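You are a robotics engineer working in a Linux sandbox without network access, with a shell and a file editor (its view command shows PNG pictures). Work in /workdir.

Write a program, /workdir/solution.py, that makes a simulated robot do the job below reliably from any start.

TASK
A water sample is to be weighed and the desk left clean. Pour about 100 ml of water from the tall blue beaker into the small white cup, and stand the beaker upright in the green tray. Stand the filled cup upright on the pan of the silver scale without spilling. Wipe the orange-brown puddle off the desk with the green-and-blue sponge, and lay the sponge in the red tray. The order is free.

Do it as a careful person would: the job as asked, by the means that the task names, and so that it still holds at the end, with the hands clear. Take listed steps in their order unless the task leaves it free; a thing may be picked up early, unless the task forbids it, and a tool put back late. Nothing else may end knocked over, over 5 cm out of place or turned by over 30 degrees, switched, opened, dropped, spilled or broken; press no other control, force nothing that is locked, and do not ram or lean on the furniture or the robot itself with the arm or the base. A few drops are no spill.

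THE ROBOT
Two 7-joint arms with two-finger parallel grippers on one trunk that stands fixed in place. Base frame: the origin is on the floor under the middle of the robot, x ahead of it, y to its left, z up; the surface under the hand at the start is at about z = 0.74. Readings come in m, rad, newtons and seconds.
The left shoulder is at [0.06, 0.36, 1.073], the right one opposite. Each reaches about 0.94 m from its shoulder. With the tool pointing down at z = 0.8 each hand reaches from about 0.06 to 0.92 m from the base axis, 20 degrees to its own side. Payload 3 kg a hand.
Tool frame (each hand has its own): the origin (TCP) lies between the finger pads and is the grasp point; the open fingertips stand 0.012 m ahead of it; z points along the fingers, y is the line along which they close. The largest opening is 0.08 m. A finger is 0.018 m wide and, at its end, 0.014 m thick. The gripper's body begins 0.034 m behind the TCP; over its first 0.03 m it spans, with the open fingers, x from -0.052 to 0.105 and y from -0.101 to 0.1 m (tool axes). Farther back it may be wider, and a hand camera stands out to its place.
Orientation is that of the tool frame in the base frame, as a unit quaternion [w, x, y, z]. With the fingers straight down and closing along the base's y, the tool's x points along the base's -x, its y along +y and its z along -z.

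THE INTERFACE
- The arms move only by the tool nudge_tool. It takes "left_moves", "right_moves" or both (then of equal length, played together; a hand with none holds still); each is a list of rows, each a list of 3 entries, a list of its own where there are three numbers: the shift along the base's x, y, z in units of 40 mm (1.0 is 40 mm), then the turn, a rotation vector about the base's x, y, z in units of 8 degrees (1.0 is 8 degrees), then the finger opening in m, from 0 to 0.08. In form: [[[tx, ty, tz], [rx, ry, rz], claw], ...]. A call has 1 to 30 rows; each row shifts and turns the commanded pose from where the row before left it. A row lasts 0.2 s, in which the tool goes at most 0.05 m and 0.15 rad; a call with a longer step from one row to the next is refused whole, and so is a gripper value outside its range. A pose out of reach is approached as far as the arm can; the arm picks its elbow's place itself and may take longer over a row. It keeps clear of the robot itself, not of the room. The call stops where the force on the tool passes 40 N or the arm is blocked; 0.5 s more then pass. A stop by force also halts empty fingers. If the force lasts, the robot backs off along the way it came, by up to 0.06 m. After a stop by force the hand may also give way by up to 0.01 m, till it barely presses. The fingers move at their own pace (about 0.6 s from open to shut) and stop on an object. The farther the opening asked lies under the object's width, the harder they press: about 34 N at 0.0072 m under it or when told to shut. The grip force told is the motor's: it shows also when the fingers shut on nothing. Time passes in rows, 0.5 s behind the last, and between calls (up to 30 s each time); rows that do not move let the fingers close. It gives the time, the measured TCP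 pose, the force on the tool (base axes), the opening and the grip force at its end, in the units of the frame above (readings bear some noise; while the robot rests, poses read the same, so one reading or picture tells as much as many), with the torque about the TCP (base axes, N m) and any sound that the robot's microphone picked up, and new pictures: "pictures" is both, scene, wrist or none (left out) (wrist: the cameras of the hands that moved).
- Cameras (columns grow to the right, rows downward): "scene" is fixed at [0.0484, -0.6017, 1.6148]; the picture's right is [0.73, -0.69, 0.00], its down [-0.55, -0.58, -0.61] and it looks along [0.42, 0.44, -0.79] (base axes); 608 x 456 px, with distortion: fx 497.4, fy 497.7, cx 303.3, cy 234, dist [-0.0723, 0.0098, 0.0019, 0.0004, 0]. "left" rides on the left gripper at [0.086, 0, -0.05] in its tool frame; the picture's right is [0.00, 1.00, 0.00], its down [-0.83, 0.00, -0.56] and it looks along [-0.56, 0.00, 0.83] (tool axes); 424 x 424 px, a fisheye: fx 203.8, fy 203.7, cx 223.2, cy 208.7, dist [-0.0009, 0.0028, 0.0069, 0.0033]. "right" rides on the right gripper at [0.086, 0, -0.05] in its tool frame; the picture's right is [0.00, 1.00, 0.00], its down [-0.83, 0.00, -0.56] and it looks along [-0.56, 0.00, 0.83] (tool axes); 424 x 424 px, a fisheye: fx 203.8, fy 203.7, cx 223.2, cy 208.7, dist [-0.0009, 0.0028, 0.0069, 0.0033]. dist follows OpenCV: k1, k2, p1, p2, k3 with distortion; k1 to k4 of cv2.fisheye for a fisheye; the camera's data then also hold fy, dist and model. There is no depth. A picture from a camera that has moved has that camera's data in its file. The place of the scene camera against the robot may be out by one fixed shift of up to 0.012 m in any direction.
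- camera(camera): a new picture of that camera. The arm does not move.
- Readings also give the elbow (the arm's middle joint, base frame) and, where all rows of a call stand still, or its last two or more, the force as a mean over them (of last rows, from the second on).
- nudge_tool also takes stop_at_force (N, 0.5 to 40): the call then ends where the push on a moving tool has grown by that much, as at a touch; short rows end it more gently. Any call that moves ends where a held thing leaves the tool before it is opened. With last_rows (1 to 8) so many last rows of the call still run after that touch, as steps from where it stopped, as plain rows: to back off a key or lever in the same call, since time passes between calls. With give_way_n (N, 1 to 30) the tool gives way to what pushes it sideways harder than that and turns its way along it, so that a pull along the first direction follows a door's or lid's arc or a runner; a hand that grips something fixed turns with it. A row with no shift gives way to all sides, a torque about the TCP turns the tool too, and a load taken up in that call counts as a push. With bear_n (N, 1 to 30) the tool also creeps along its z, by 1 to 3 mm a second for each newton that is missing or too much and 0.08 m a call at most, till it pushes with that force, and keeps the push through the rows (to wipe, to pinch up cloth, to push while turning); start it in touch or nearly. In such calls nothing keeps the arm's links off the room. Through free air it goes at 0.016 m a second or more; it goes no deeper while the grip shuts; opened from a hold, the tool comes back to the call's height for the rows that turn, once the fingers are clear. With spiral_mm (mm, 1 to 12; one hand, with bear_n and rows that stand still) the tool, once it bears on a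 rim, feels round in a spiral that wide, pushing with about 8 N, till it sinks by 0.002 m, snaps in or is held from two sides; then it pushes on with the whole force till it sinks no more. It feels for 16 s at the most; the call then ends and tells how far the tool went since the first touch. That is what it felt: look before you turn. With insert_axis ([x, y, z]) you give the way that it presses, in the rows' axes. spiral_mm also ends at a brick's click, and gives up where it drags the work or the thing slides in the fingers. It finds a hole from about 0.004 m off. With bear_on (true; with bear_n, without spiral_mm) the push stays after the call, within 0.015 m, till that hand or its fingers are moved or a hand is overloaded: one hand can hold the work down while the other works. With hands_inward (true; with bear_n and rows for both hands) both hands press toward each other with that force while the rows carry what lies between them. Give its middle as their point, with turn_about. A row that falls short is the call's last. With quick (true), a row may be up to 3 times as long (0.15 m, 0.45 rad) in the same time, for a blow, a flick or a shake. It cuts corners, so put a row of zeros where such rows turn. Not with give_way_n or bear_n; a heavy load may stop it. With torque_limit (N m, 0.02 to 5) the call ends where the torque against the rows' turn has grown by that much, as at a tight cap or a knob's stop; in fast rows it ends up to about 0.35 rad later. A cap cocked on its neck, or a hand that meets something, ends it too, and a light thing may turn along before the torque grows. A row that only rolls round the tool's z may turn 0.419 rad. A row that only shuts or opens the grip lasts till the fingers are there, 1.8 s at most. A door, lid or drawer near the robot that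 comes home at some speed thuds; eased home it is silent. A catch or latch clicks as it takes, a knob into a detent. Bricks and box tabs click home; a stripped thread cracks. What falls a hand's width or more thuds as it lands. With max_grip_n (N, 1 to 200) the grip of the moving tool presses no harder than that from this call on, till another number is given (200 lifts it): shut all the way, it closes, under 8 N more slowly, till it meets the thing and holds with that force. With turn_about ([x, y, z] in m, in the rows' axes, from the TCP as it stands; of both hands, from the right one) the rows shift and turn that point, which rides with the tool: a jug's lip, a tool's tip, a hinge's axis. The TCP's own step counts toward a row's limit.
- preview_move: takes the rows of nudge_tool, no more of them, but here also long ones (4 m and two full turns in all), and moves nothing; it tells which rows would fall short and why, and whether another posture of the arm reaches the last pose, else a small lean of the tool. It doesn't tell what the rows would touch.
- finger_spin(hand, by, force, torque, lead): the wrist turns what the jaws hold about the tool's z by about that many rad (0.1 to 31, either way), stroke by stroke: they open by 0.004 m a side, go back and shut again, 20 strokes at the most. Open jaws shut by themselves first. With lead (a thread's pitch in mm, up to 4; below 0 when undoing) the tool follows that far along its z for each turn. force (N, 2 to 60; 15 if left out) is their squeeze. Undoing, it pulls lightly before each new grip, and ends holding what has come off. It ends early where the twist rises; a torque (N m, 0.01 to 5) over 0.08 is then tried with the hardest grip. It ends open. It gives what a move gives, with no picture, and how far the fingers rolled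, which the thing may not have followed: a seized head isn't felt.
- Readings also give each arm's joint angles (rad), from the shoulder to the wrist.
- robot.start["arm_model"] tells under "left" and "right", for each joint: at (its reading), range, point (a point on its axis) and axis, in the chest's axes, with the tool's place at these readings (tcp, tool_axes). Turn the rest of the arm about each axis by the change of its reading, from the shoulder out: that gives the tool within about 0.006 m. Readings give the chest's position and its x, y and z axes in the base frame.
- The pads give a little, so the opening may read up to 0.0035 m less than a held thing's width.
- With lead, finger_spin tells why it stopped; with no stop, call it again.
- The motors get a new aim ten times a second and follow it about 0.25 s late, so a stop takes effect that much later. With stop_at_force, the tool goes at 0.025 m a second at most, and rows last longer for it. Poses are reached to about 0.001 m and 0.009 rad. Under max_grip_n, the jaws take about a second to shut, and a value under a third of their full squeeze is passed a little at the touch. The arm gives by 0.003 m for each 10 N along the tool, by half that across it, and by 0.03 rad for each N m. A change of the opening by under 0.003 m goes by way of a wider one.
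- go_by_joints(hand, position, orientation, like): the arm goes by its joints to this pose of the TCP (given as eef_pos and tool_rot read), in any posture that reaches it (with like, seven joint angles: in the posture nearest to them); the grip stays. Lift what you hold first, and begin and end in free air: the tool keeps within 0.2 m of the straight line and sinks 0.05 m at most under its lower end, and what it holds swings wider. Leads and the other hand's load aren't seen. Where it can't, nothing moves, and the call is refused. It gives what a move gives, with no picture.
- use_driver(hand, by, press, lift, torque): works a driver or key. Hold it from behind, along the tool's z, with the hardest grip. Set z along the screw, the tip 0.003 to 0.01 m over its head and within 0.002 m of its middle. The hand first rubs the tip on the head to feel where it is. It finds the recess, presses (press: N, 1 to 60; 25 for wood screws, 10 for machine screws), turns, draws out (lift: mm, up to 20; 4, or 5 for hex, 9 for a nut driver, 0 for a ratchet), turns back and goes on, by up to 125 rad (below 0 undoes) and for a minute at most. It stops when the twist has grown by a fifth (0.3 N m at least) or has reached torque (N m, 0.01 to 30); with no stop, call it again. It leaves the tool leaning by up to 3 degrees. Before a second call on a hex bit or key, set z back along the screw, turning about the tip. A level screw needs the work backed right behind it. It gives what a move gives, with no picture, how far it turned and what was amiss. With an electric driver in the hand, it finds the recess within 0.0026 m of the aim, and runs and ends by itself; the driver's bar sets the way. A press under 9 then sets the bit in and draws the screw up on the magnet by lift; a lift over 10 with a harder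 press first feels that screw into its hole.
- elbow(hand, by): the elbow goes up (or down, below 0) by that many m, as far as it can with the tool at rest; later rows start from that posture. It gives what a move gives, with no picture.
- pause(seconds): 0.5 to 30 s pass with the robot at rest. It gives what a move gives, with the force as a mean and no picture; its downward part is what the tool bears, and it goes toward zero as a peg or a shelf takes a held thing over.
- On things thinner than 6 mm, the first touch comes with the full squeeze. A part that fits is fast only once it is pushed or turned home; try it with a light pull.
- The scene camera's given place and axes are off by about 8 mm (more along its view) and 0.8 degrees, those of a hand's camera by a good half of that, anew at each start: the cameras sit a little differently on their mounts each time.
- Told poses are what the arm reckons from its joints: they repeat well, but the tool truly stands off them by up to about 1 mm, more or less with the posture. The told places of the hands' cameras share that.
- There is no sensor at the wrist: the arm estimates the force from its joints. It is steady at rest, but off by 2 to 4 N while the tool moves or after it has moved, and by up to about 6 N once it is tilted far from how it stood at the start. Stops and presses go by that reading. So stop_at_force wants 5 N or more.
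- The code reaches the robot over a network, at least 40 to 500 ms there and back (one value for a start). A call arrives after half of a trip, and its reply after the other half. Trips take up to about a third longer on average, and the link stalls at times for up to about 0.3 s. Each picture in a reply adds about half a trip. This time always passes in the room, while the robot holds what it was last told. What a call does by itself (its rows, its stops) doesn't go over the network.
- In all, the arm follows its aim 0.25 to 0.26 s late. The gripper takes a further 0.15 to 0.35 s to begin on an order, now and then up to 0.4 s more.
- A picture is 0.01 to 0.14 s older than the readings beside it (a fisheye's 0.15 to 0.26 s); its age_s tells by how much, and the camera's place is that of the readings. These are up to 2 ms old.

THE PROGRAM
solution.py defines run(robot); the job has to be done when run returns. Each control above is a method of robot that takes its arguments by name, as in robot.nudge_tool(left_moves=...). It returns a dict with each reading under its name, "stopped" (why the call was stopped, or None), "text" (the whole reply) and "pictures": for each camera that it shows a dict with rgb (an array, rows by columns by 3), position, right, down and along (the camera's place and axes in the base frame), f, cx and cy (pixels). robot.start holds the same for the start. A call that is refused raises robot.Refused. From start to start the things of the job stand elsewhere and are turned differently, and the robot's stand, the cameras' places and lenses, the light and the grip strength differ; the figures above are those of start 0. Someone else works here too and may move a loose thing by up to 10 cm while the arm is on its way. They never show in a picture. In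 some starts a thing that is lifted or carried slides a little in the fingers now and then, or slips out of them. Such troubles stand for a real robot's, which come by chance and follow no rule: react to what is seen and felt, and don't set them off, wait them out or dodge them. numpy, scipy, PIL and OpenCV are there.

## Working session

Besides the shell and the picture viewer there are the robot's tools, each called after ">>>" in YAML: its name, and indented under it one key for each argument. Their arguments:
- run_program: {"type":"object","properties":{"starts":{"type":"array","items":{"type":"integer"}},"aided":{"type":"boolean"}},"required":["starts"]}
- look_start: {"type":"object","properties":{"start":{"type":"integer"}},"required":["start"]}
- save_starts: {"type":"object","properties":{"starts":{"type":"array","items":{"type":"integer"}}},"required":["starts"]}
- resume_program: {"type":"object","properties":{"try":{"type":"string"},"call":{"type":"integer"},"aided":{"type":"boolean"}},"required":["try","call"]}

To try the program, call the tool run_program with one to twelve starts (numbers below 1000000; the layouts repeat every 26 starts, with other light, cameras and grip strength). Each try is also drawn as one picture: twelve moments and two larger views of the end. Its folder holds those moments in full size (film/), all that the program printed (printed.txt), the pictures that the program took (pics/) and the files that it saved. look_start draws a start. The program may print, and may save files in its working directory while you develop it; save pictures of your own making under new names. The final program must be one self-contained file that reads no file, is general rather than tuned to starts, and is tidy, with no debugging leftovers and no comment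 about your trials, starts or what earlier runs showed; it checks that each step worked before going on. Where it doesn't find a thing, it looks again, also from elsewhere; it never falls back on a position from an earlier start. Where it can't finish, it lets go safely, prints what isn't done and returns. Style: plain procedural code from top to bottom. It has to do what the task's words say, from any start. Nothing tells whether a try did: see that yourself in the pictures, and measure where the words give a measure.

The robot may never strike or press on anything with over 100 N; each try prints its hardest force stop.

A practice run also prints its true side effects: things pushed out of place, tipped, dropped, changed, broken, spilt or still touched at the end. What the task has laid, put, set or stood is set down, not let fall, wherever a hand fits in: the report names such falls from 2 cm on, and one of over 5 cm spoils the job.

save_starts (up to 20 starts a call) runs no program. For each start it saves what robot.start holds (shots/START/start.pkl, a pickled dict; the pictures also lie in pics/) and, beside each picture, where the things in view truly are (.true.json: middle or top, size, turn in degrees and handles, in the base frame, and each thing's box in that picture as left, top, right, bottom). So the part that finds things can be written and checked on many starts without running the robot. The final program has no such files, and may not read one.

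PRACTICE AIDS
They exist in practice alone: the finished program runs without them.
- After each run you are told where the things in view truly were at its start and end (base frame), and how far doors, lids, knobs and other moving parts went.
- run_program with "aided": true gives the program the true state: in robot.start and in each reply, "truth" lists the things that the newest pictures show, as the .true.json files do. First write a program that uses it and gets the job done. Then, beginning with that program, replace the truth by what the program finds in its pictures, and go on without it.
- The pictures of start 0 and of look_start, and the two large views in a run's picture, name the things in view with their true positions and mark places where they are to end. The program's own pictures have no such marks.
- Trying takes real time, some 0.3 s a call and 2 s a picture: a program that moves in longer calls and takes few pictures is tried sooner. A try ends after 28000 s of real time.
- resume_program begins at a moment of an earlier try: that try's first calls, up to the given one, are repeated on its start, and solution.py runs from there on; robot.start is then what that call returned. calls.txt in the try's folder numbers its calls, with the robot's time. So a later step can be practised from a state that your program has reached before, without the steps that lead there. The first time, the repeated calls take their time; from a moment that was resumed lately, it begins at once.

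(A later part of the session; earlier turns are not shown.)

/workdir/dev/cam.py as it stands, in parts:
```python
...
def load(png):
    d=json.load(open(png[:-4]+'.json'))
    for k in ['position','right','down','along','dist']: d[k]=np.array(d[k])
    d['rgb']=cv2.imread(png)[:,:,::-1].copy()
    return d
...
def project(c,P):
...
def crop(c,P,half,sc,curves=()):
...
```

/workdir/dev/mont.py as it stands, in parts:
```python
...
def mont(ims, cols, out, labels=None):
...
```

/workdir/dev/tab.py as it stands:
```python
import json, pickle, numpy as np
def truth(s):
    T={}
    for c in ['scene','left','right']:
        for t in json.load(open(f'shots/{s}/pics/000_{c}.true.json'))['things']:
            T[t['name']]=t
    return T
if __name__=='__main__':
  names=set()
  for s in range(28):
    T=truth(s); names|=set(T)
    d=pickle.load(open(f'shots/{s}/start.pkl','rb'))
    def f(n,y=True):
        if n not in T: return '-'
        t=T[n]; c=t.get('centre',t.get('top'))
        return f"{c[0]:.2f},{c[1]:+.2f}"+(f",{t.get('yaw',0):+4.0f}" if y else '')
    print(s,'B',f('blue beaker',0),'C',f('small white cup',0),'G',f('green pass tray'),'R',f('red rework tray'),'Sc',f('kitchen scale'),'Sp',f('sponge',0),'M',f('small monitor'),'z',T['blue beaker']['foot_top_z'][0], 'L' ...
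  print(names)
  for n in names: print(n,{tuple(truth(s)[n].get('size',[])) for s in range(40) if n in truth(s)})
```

View /workdir/dev/v.png

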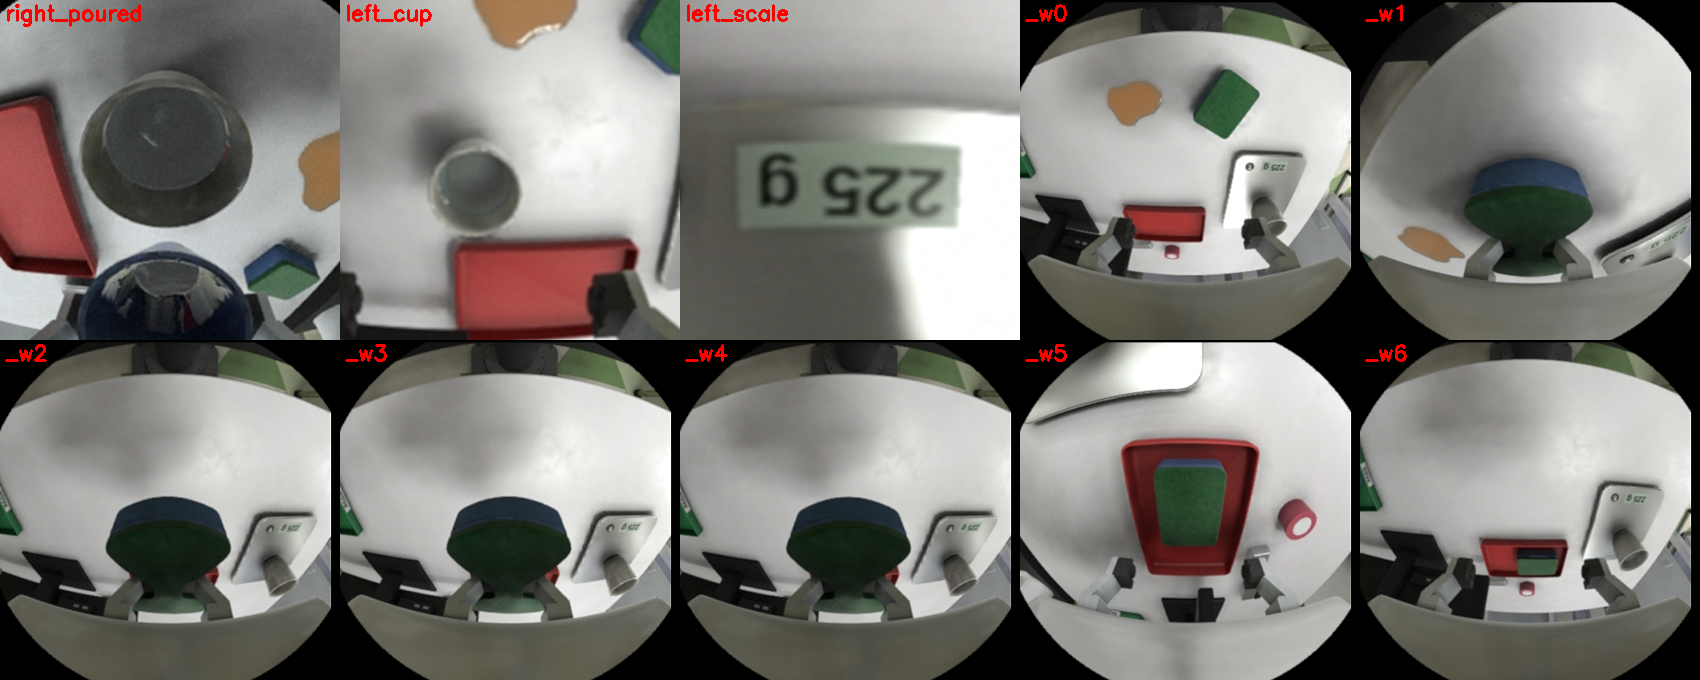

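```bash
cd /workdir/dev; cat > t.py <<'E'
from cam import *; from mont import mont
import glob
from scipy.spatial.transform import Rotation as Rot
ims=[]
for f in ['../runs/003_start0/pics/015_left.png','../runs/004_start0/pics/008_right.png','../shots/5/pics/000_left.png']:
    C=load(f); C['position']=np.array([0.086,0,-0.05]); a=np.arcsin(0.5622)
    C['right']=np.array([0,1.,0]); C['down']=np.array([-np.cos(a),0,-np.sin(a)]); C['along']=np.array([-np.sin(a),0,np.cos(a)])
    for s in (-1,1):
        cur=[np.array([[x,s*y,z] for x in (0.009,-0.009) for y in (0.04,0.054) for z in (0.012,-0.006)])]
        ims.append(crop(C,[0.005,s*0.045,0.0],30,10,cur))
mont([ims[i] for i in (0,2,4,1,3,5)],3,'v.png')
for s in range(0,8):
    d=pickle.load(open(f'../shots/{s}/start.pkl','rb'))
    for h in ('left','right'):
        C=d['pictures'][h]; q=d[h+'_tool_rot']; R=Rot.from_quat([*q[1:],q[0]]).as_matrix()
        print(s,h,np.round(R.T@(C['position']-d[h+'_eef_pos']),4),np.round(R.T@C['along'],3),C['f'],C['cx'],C['cy'],C['rgb'].shape)
E
python3 t.py
```

```text
0 left [ 0.0866  0.0006 -0.0501] [-0.562 -0.001  0.827] 203.8 223.2 208.7 (424, 424, 3)
0 right [ 0.0862 -0.0007 -0.0494] [-0.563 -0.     0.826] 203.8 223.2 208.7 (424, 424, 3)
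1 left [ 0.0858 -0.0007 -0.05  ] [-0.562  0.001  0.827] 203.8 223.2 208.7 (424, 424, 3)
1 right [ 0.0863  0.0003 -0.0496] [-0.562  0.001  0.828] 203.8 223.2 208.7 (424, 424, 3)
2 left [ 0.0867  0.0004 -0.0505] [-0.563 -0.001  0.827] 203.8 223.2 208.7 (424, 424, 3)
2 right [ 0.0849 -0.0005 -0.0483] [-0.563 -0.001  0.827] 203.8 223.2 208.7 (424, 424, 3)
3 left [ 0.0859  0.0011 -0.0502] [-0.563 -0.001  0.827] 203.8 223.2 208.7 (424, 424, 3)
3 right [ 0.0867 -0.0005 -0.0495] [-0.562 -0.001  0.827] 203.8 223.2 208.7 (424, 424, 3)
4 left [ 0.0859  0.0005 -0.0503] [-0.562 -0.     0.827] 203.8 223.2 208.7 (424, 424, 3)
4 right [ 0.0863 -0.0002 -0.0497] [-0.562 -0.001  0.827] 203.8 223.2 208.7 (424, 424, 3)
5 left [ 0.0869 -0.0001 -0.0501] [-0.561  0.002  0.828] 203.8 223.2 208.7 (424, 424, 3)
5 right [ 0.086  -0.0008 -0.0496] [-0.561  0.001  0.828] 203.8 223.2 208.7 (424, 424, 3)
6 left [ 0.0864 -0.0007 -0.0499] [-0.562  0.     0.827] 203.8 223.2 208.7 (424, 424, 3)
6 right [ 0.0856  0.0004 -0.0497] [-0.561  0.     0.828] 203.8 223.2 208.7 (424, 424, 3)
7 left [ 0.0862 -0.0003 -0.0506] [-0.562 -0.001  0.827] 203.8 223.2 208.7 (424, 424, 3)
7 right [ 0.0856  0.0002 -0.0497] [-0.563 -0.001  0.826] 203.8 223.2 208.7 (424, 424, 3)
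```

View /workdir/dev/v.png

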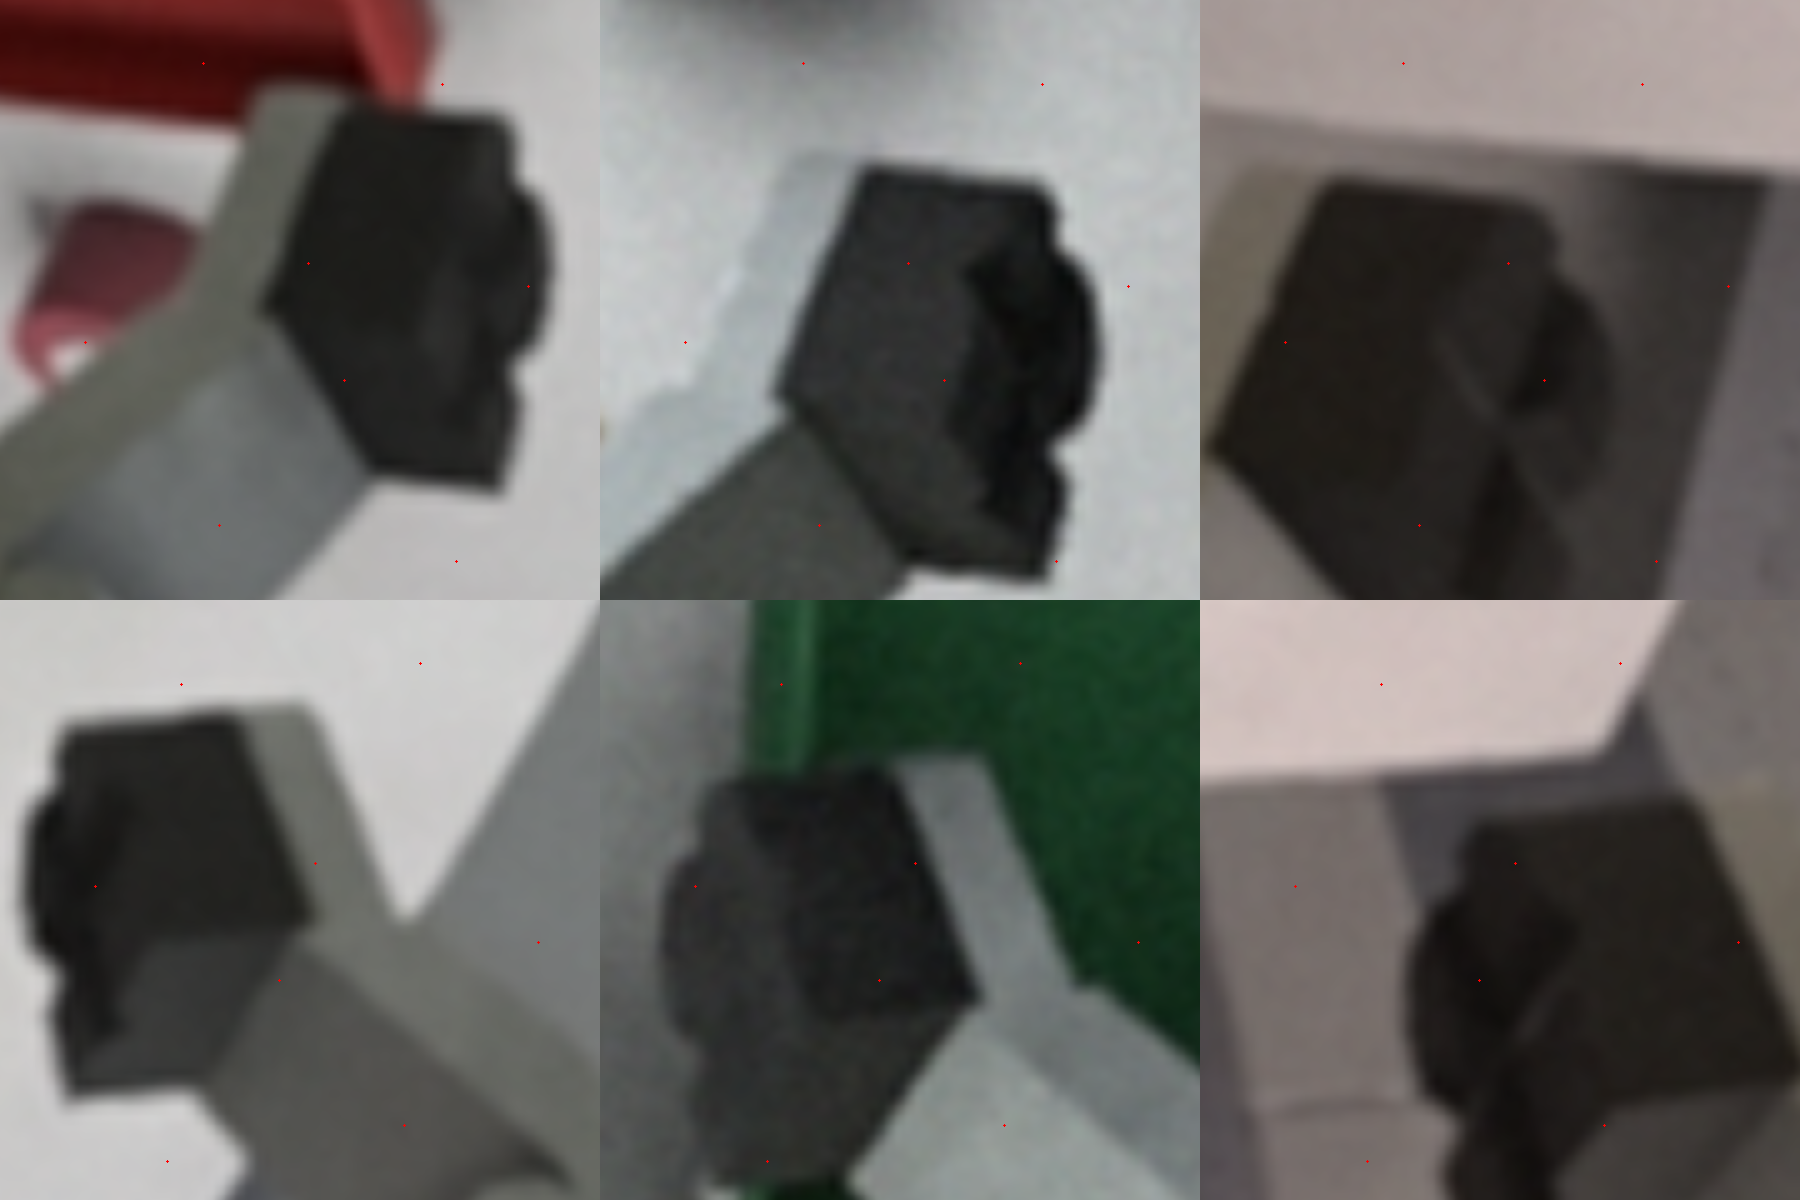

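```bash
cd /workdir/dev; cat > t.py <<'E'
from cam import *; from mont import mont
import os; os.chdir('/workdir')
from tab import truth
def samp(C,P):
    uv=project(C,P); ok=(np.hypot(uv[:,0]-212,uv[:,1]-212)<205)&(uv[:,1]<265)&(uv>2).all(1)&(uv<421).all(1)
    uv=np.round(uv[ok]).astype(int); return cv2.GaussianBlur(C['rgb'],(3,3),0)[uv[:,1],uv[:,0]].astype(float)
def rect(t,l,w,z,off=(0,0)):
    a=np.radians(t.get('yaw',0)); g=np.stack(np.meshgrid(np.linspace(-l/2,l/2,7)+off[0],np.linspace(-w/2,w/2,7)+off[1]),-1).reshape(-1,2)
    g=g@np.array([[np.cos(a),np.sin(a)],[-np.sin(a),np.cos(a)]])+t['centre'][:2]; return np.c_[g,np.full(len(g),z)]
out={}
for s in range(40):
    T=truth(s)
    for h in ('left','right'):
        C=load(f'shots/{s}/pics/000_{h}.png')
        d=samp(C,rect({'centre':[0.5,-0.1]},0.4,0.9,0.74)); 
        if len(d)<10: continue
        d=d[d.mean(1)>=np.median(d.mean(1))]; w=np.median(d,0); out.setdefault('desk',[]).append([*(w/w.mean()),w.mean()/255])
        for n,P in dict(beaker=rect(T['blue beaker'],.01,.01,.79),cup=rect(T['small white cup'],.025,.025,.818),green=rect(T['green pass tray'],.15,.08,.75),red=rect(T['red rework tray'],.15,.08,.75),sponge=rect(T['sponge'],.025,.025,.772),scale=rect(T['kitchen scale'],.1,.1,.758),disp=rect(T['kitchen scale'],.045,.012,.758,(-0.0,-0.087)),mon=rect(T.get('small monitor',{'centre':[9,9]}),.15,.02,.752,(0,0.05))).items():
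            v=samp(C,P)
            if len(v)>40:
                v=np.median(v/w,0); out.setdefault(n,[]).append([*(v/v.mean()),v.mean()])
for n,v in out.items(): print(n,len(v),*[np.round(np.percentile(v,p,axis=0),2) for p in (3,50,97)])
ims=[]
def box(c,s): return np.array([[c[0]+s[0]*a,c[1]+s[1]*b,c[2]+s[2]*d] for a in np.linspace(-1,1,2) for b in np.linspace(-1,1,2) for d in (-1,1)])
def edges(lo,hi):
    lo,hi=np.array(lo),np.array(hi); P=[]
    for k in range(3):
        for a in (0,1):
            for b in (0,1):
                for t in np.linspace(0,1,max(3,int((hi[k]-lo[k])/0.012))):
                    f=[a,b]; f.insert(k,t); P.append(lo+(hi-lo)*f)
    return np.array(P)
for s,h in [(5,'scene'),(17,'scene'),(18,'scene')]:
    T=truth(s); m=np.array(T['small monitor']['centre'])*[1,1,0]; C=load(f'shots/{s}/pics/000_{h}.png'); C['rgb']=(255*(C['rgb']/255)**0.5).astype(np.uint8)
    ims.append(crop(C,m+[0,0,0.9],150,2,[m+edges([-.075,-.1,.74],[.075,.1,.752]),m+edges([-.04,-.03,.752],[-.015,.03,.98]),m+edges([-.015,-.26,.81],[.01,.26,1.124])]))
mont(ims,3,'dev/v.png')
E
python3 t.py
```

```text
Traceback (most recent call last):
  File "/workdir/dev/t.py", line 18, in <module>
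    for n,P in dict(beaker=rect(T['blue beaker'],.01,.01,.79),cup=rect(T['small white cup'],.025,.025,.818),green=rect(T['green pass tray'],.15,.08,.75),red=rect(T['red rework tray'],.15,.08,.75),sponge=rect(T['sponge'],.025,.025,.772),scale=rect(T['kitchen scale'],.1,.1,.758),disp=rect(T['kitchen scale'],.045,.012,.758,(-0.0,-0.087)),mon=rect(T.get('small monitor',{'centre':[9,9]}),.15,.02,.752,(0,0.05))).items():
                                                                                                                                                                                                                                                       ~^^^^^^^^^^^^^^^^^
KeyError: 'kitchen scale'
```

View /workdir/dev/v.png

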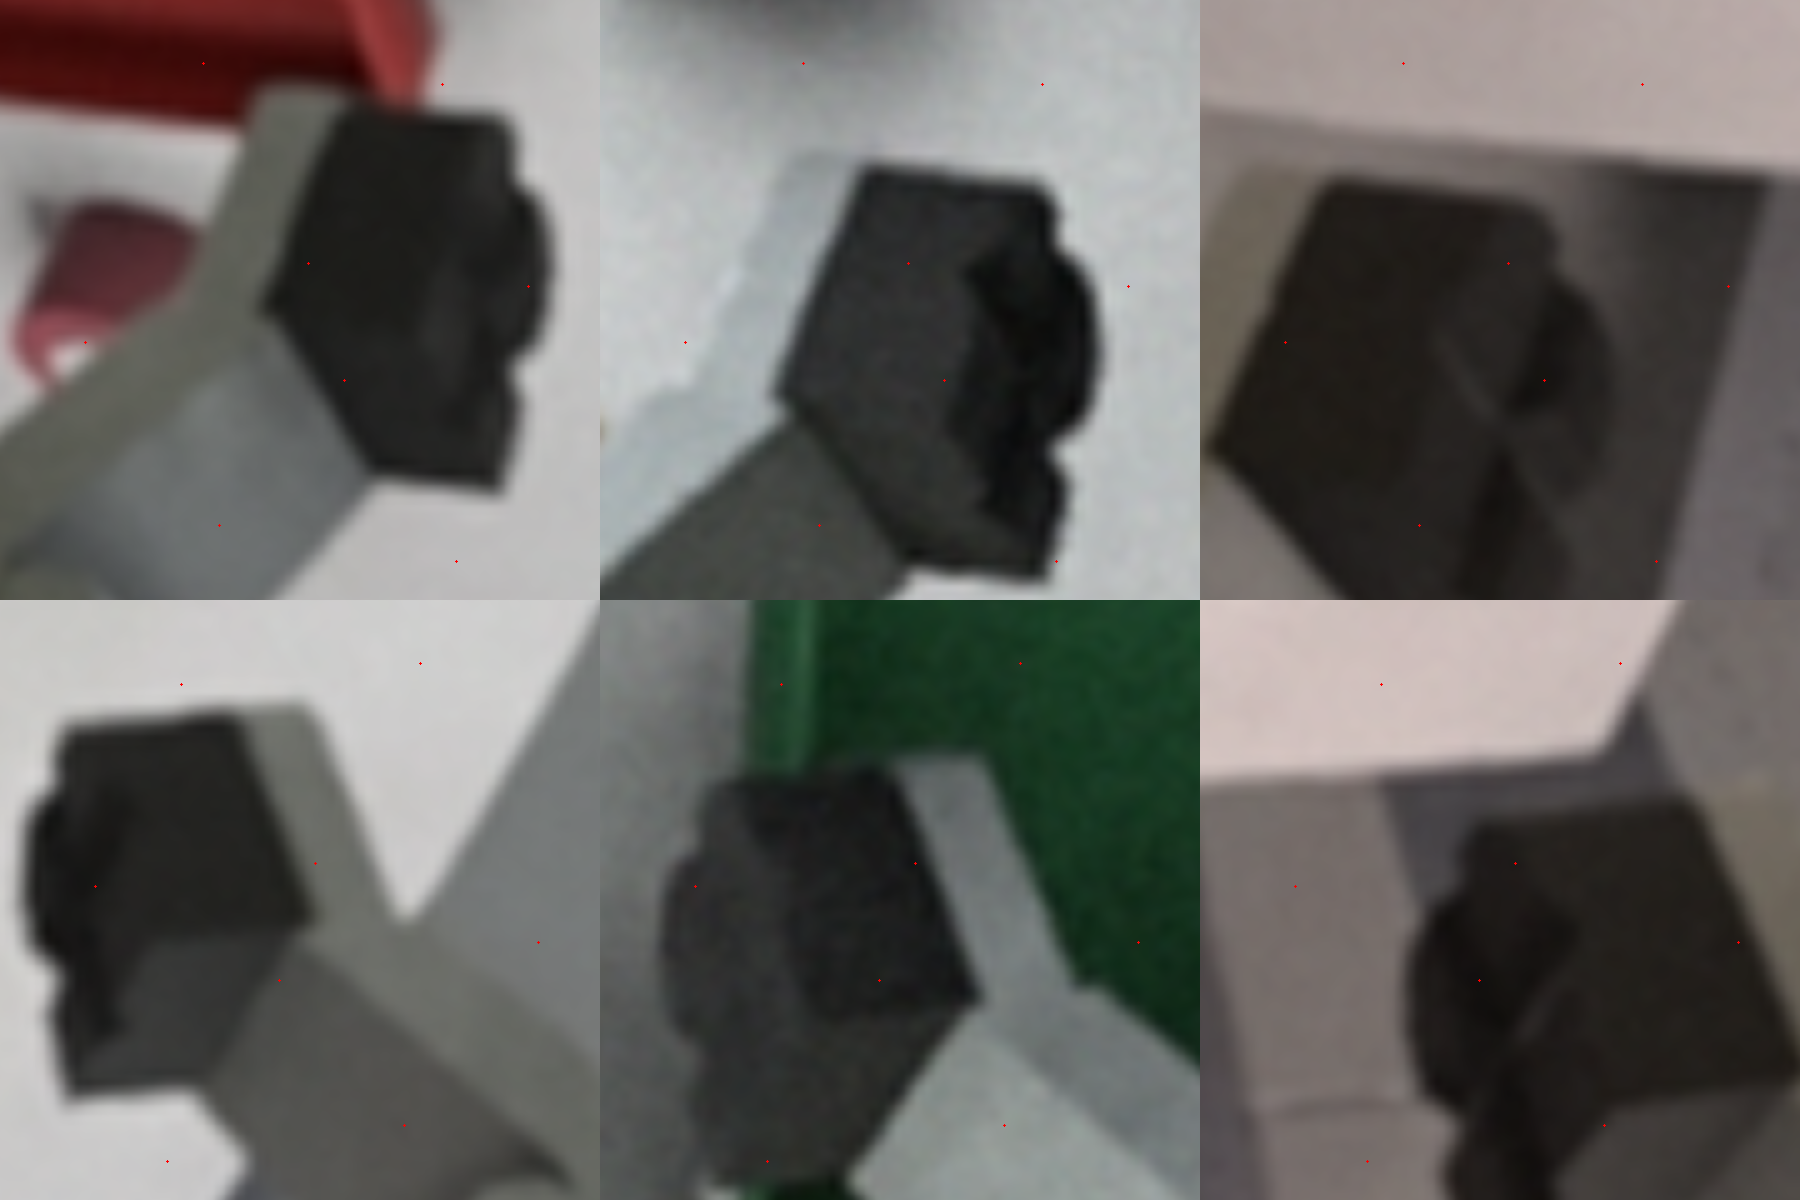

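```bash
cd /workdir; ls; ls dev runs | head -120; cat dev/base.py; cat dev/cam.py; cat dev/mont.py dev/tab.py dev/mk.sh dev/show.py
```

```text
dev
pics
runs
shots
solution.py
start0
dev:
base.py
cam.py
e1.py
e2.py
e3.py
e4.py
e5.py
e6.py
e7.py
e8.py
m0.png
m1.png
m2.png
mk.sh
mont.py
pv.py
show.py
t.py
tab.py
v.png
vol.py

runs:
003_start0
004_start0
006_start0
006_start104
006_start130
006_start26
006_start52
006_start78
007_start26
008_start156
008_start182
008_start208
008_start234
008_start26
008_start286
008_start52
008_start78
009_start26
010_start26
011_start26
012_start0
013_start0
014_start0
015_start0
import numpy as np, cv2, pickle
from scipy.spatial.transform import Rotation as Rot

def quat_R(q): return Rot.from_quat([q[1],q[2],q[3],q[0]]).as_matrix()
def R_quat(R):
    x,y,z,w=Rot.from_matrix(R).as_quat(); return [float(w),float(x),float(y),float(z)]
def rv(v): return Rot.from_rotvec(v).as_matrix()
DOWN=np.diag([-1.,1,-1])
def down(yaw=0,lean=0):
    return rv([0,0,yaw])@rv([0,-lean,0])@DOWN
S={}
def init(robot):
    S['robot']=robot; S['r']=robot.start; S['grip']={'left':0.08,'right':0.08}; S['n']=0
def pose(h):
    r=S['r']; return np.array(r[h+'_eef_pos']),quat_R(r[h+'_tool_rot'])
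def rows_to(p0,R0,p,R,g,step=0.03,turn=0.1):
    d=np.array(p)-p0; w=Rot.from_matrix(R@R0.T).as_rotvec()
    n=max(1,int(np.ceil(max(np.linalg.norm(d)/step,np.linalg.norm(w)/turn))))
    return [[(d/n/0.04).tolist(),(w/n/np.radians(8)).tolist(),g]]*n
def move(h,p,R=None,g=None,step=0.03,turn=0.1,**kw):
    p0,R0=pose(h)
    if R is None: R=R0
    if g is not None: S['grip'][h]=g
    rows=rows_to(p0,R0,p,R,S['grip'][h],step,turn)
    for i in range(0,len(rows),30):
        S['r']=S['robot'].nudge_tool(**{h+'_moves':rows[i:i+30]},**kw)
        if S['r']['stopped']: print('STOPPED',S['r']['stopped']); break
    p1,R1=pose(h)

    return S['r']
def snap(c,tag=''):
    r=S['robot'].camera(camera=c)
    S['n']+=1
    pickle.dump(r,open(f'snap{S["n"]:03d}_{c}{tag}.pkl','wb'))
    return r
def truth(r): return {t['name']:t for t in r['truth']}
def grip(h,g,**kw):
    S['grip'][h]=g
    S['r']=S['robot'].nudge_tool(**{h+'_moves':[[[0,0,0],[0,0,0],g]]*3},**kw)
def Rz(a): return rv([0,0,a])
def Ry(a): return rv([0,a,0])
def path(h,poses,**kw):
    p0,R0=pose(h); rows=[]
    for p,R in poses:
        rows.append([((p-p0)/0.04).tolist(),(Rot.from_matrix(R@R0.T).as_rotvec()/np.radians(8)).tolist(),S['grip'][h]]); p0,R0=p,R
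    t0=S['r']['t']; S['r']=S['robot'].nudge_tool(**{h+'_moves':rows},**kw)
    if S['r']['stopped']: print('STOPPED',S['r']['stopped'])
def inhand(h,name):
    r=S['r']; t=truth(r).get(name); p,R=pose(h)
    print(r['t'],np.round(p,3),'rel',t and np.round((np.array(t['centre'])-p)*1000),t and t.get('tilt'),'w',r[h+'_gripper_width'],'gf',r[h+'_gripper_force'],{k:v for k,v in r.items() if 'sound' in k or 'hear' in k})
import numpy as np, cv2, json, pickle
def load(png):
    d=json.load(open(png[:-4]+'.json'))
    for k in ['position','right','down','along','dist']: d[k]=np.array(d[k])
    d['rgb']=cv2.imread(png)[:,:,::-1].copy()
    return d
def axes(c): return np.array([c['right'],c['down'],c['along']])
def project(c,P):
    P=np.asarray(P,float); X=(P-c['position'])@axes(c).T
    k=c['dist']
    if c['model']=='fisheye':
        r=np.hypot(X[...,0],X[...,1])+1e-12; t=np.arctan2(r,X[...,2]); t2=t*t
        s=t*(1+t2*(k[0]+t2*(k[1]+t2*(k[2]+t2*k[3]))))/r
        x,y=X[...,0]*s,X[...,1]*s
    else:
        a,b=X[...,0]/X[...,2],X[...,1]/X[...,2]; r2=a*a+b*b
        s=1+r2*(k[0]+r2*(k[1]+r2*k[4]))
        x=a*s+2*k[2]*a*b+k[3]*(r2+2*a*a); y=b*s+k[2]*(r2+2*b*b)+2*k[3]*a*b
    return np.stack([c['f']*x+c['cx'],c['fy']*y+c['cy']],-1)
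def rays(c,uv):
    uv=np.asarray(uv,float); x=(uv[...,0]-c['cx'])/c['f']; y=(uv[...,1]-c['cy'])/c['fy']; k=c['dist']
    if c['model']=='fisheye':
        d=np.hypot(x,y)+1e-12; t=d.copy()
        for _ in range(8):
            t2=t*t; t=d/(1+t2*(k[0]+t2*(k[1]+t2*(k[2]+t2*k[3]))))
        v=np.stack([x/d*np.sin(t),y/d*np.sin(t),np.cos(t)],-1)
    else:
        a,b=x.copy(),y.copy()
        for _ in range(8):
            r2=a*a+b*b; s=1+r2*(k[0]+r2*(k[1]+r2*k[4]))
            a,b=(x-2*k[2]*a*b-k[3]*(r2+2*a*a))/s,(y-k[2]*(r2+2*b*b)-2*k[3]*a*b)/s
        v=np.stack([a,b,np.ones_like(a)],-1); v/=np.linalg.norm(v,axis=-1,keepdims=True)
    return v@axes(c)
def hit(c,uv,z):
    v=rays(c,uv); return c['position']+v*((z-c['position'][2])/v[...,2])[...,None]
def circle(c,r,z,n=72):
    a=np.linspace(0,2*np.pi,n,endpoint=False); return np.stack([c[0]+r*np.cos(a),c[1]+r*np.sin(a),np.full(n,z)],-1)
def crop(c,P,half,sc,curves=()):
    u=project(c,P); x0,y0=int(u[0]-half),int(u[1]-half)
    M=np.array([[sc,0,-x0*sc+ (sc-1)/2],[0,sc,-y0*sc+(sc-1)/2]],float)
    im=cv2.warpAffine(c['rgb'][:,:,::-1],M,(int(2*half*sc),int(2*half*sc)),flags=cv2.INTER_CUBIC)
    for cu in curves:
        for q in project(c,cu)@M[:,:2].T+M[:,2]:
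            cv2.circle(im,(int(round(q[0])),int(round(q[1]))),1,(0,0,255),-1)
    return im
import cv2, numpy as np, sys
def mont(ims, cols, out, labels=None):
    h=max(i.shape[0] for i in ims); w=max(i.shape[1] for i in ims)
    rows=(len(ims)+cols-1)//cols
    M=np.zeros((rows*h,cols*w,3),np.uint8)
    for k,i in enumerate(ims):
        i=i.copy()
        if labels: cv2.putText(i,str(labels[k]),(5,20),0,0.7,(0,0,255),2)
        M[k//cols*h:k//cols*h+i.shape[0],k%cols*w:k%cols*w+i.shape[1]]=i
    cv2.imwrite(out,M)
if __name__=='__main__':
    for n,r in enumerate([range(0,9),range(9,18),range(18,27)]):
        mont([cv2.imread(f'shots/{s}/pics/000_scene.png') for s in r],3,f'dev/m{n}.png',list(r))
import json, pickle, numpy as np
def truth(s):
    T={}
    for c in ['scene','left','right']:
        for t in json.load(open(f'shots/{s}/pics/000_{c}.true.json'))['things']:
            T[t['name']]=t
    return T
if __name__=='__main__':
  names=set()
  for s in range(28):
    T=truth(s); names|=set(T)
    d=pickle.load(open(f'shots/{s}/start.pkl','rb'))
    def f(n,y=True):
        if n not in T: return '-'
        t=T[n]; c=t.get('centre',t.get('top'))
        return f"{c[0]:.2f},{c[1]:+.2f}"+(f",{t.get('yaw',0):+4.0f}" if y else '')
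    print(s,'B',f('blue beaker',0),'C',f('small white cup',0),'G',f('green pass tray'),'R',f('red rework tray'),'Sc',f('kitchen scale'),'Sp',f('sponge',0),'M',f('small monitor'),'z',T['blue beaker']['foot_top_z'][0], 'L',np.round(d['left_eef_pos'],2),'R',np.round(d['right_eef_pos'],2))
  print(names)
  for n in names: print(n,{tuple(truth(s)[n].get('size',[])) for s in range(40) if n in truth(s)})
cd /workdir; cat dev/base.py dev/$1 > solution.py; echo "def run(robot):
    init(robot); $2" >> solution.py
import sys,cv2,glob
sys.path.insert(0,'/workdir/dev')
from mont import mont
# usage: show.py scale cols files...
sc=float(sys.argv[1]); cols=int(sys.argv[2]); fs=sys.argv[3:]
mont([cv2.resize(cv2.imread(f),None,fx=sc,fy=sc,interpolation=cv2.INTER_CUBIC if sc>1 else cv2.INTER_AREA) for f in fs],cols,'/workdir/dev/v.png',[f.split('/')[-1][:-4] for f in fs])
```

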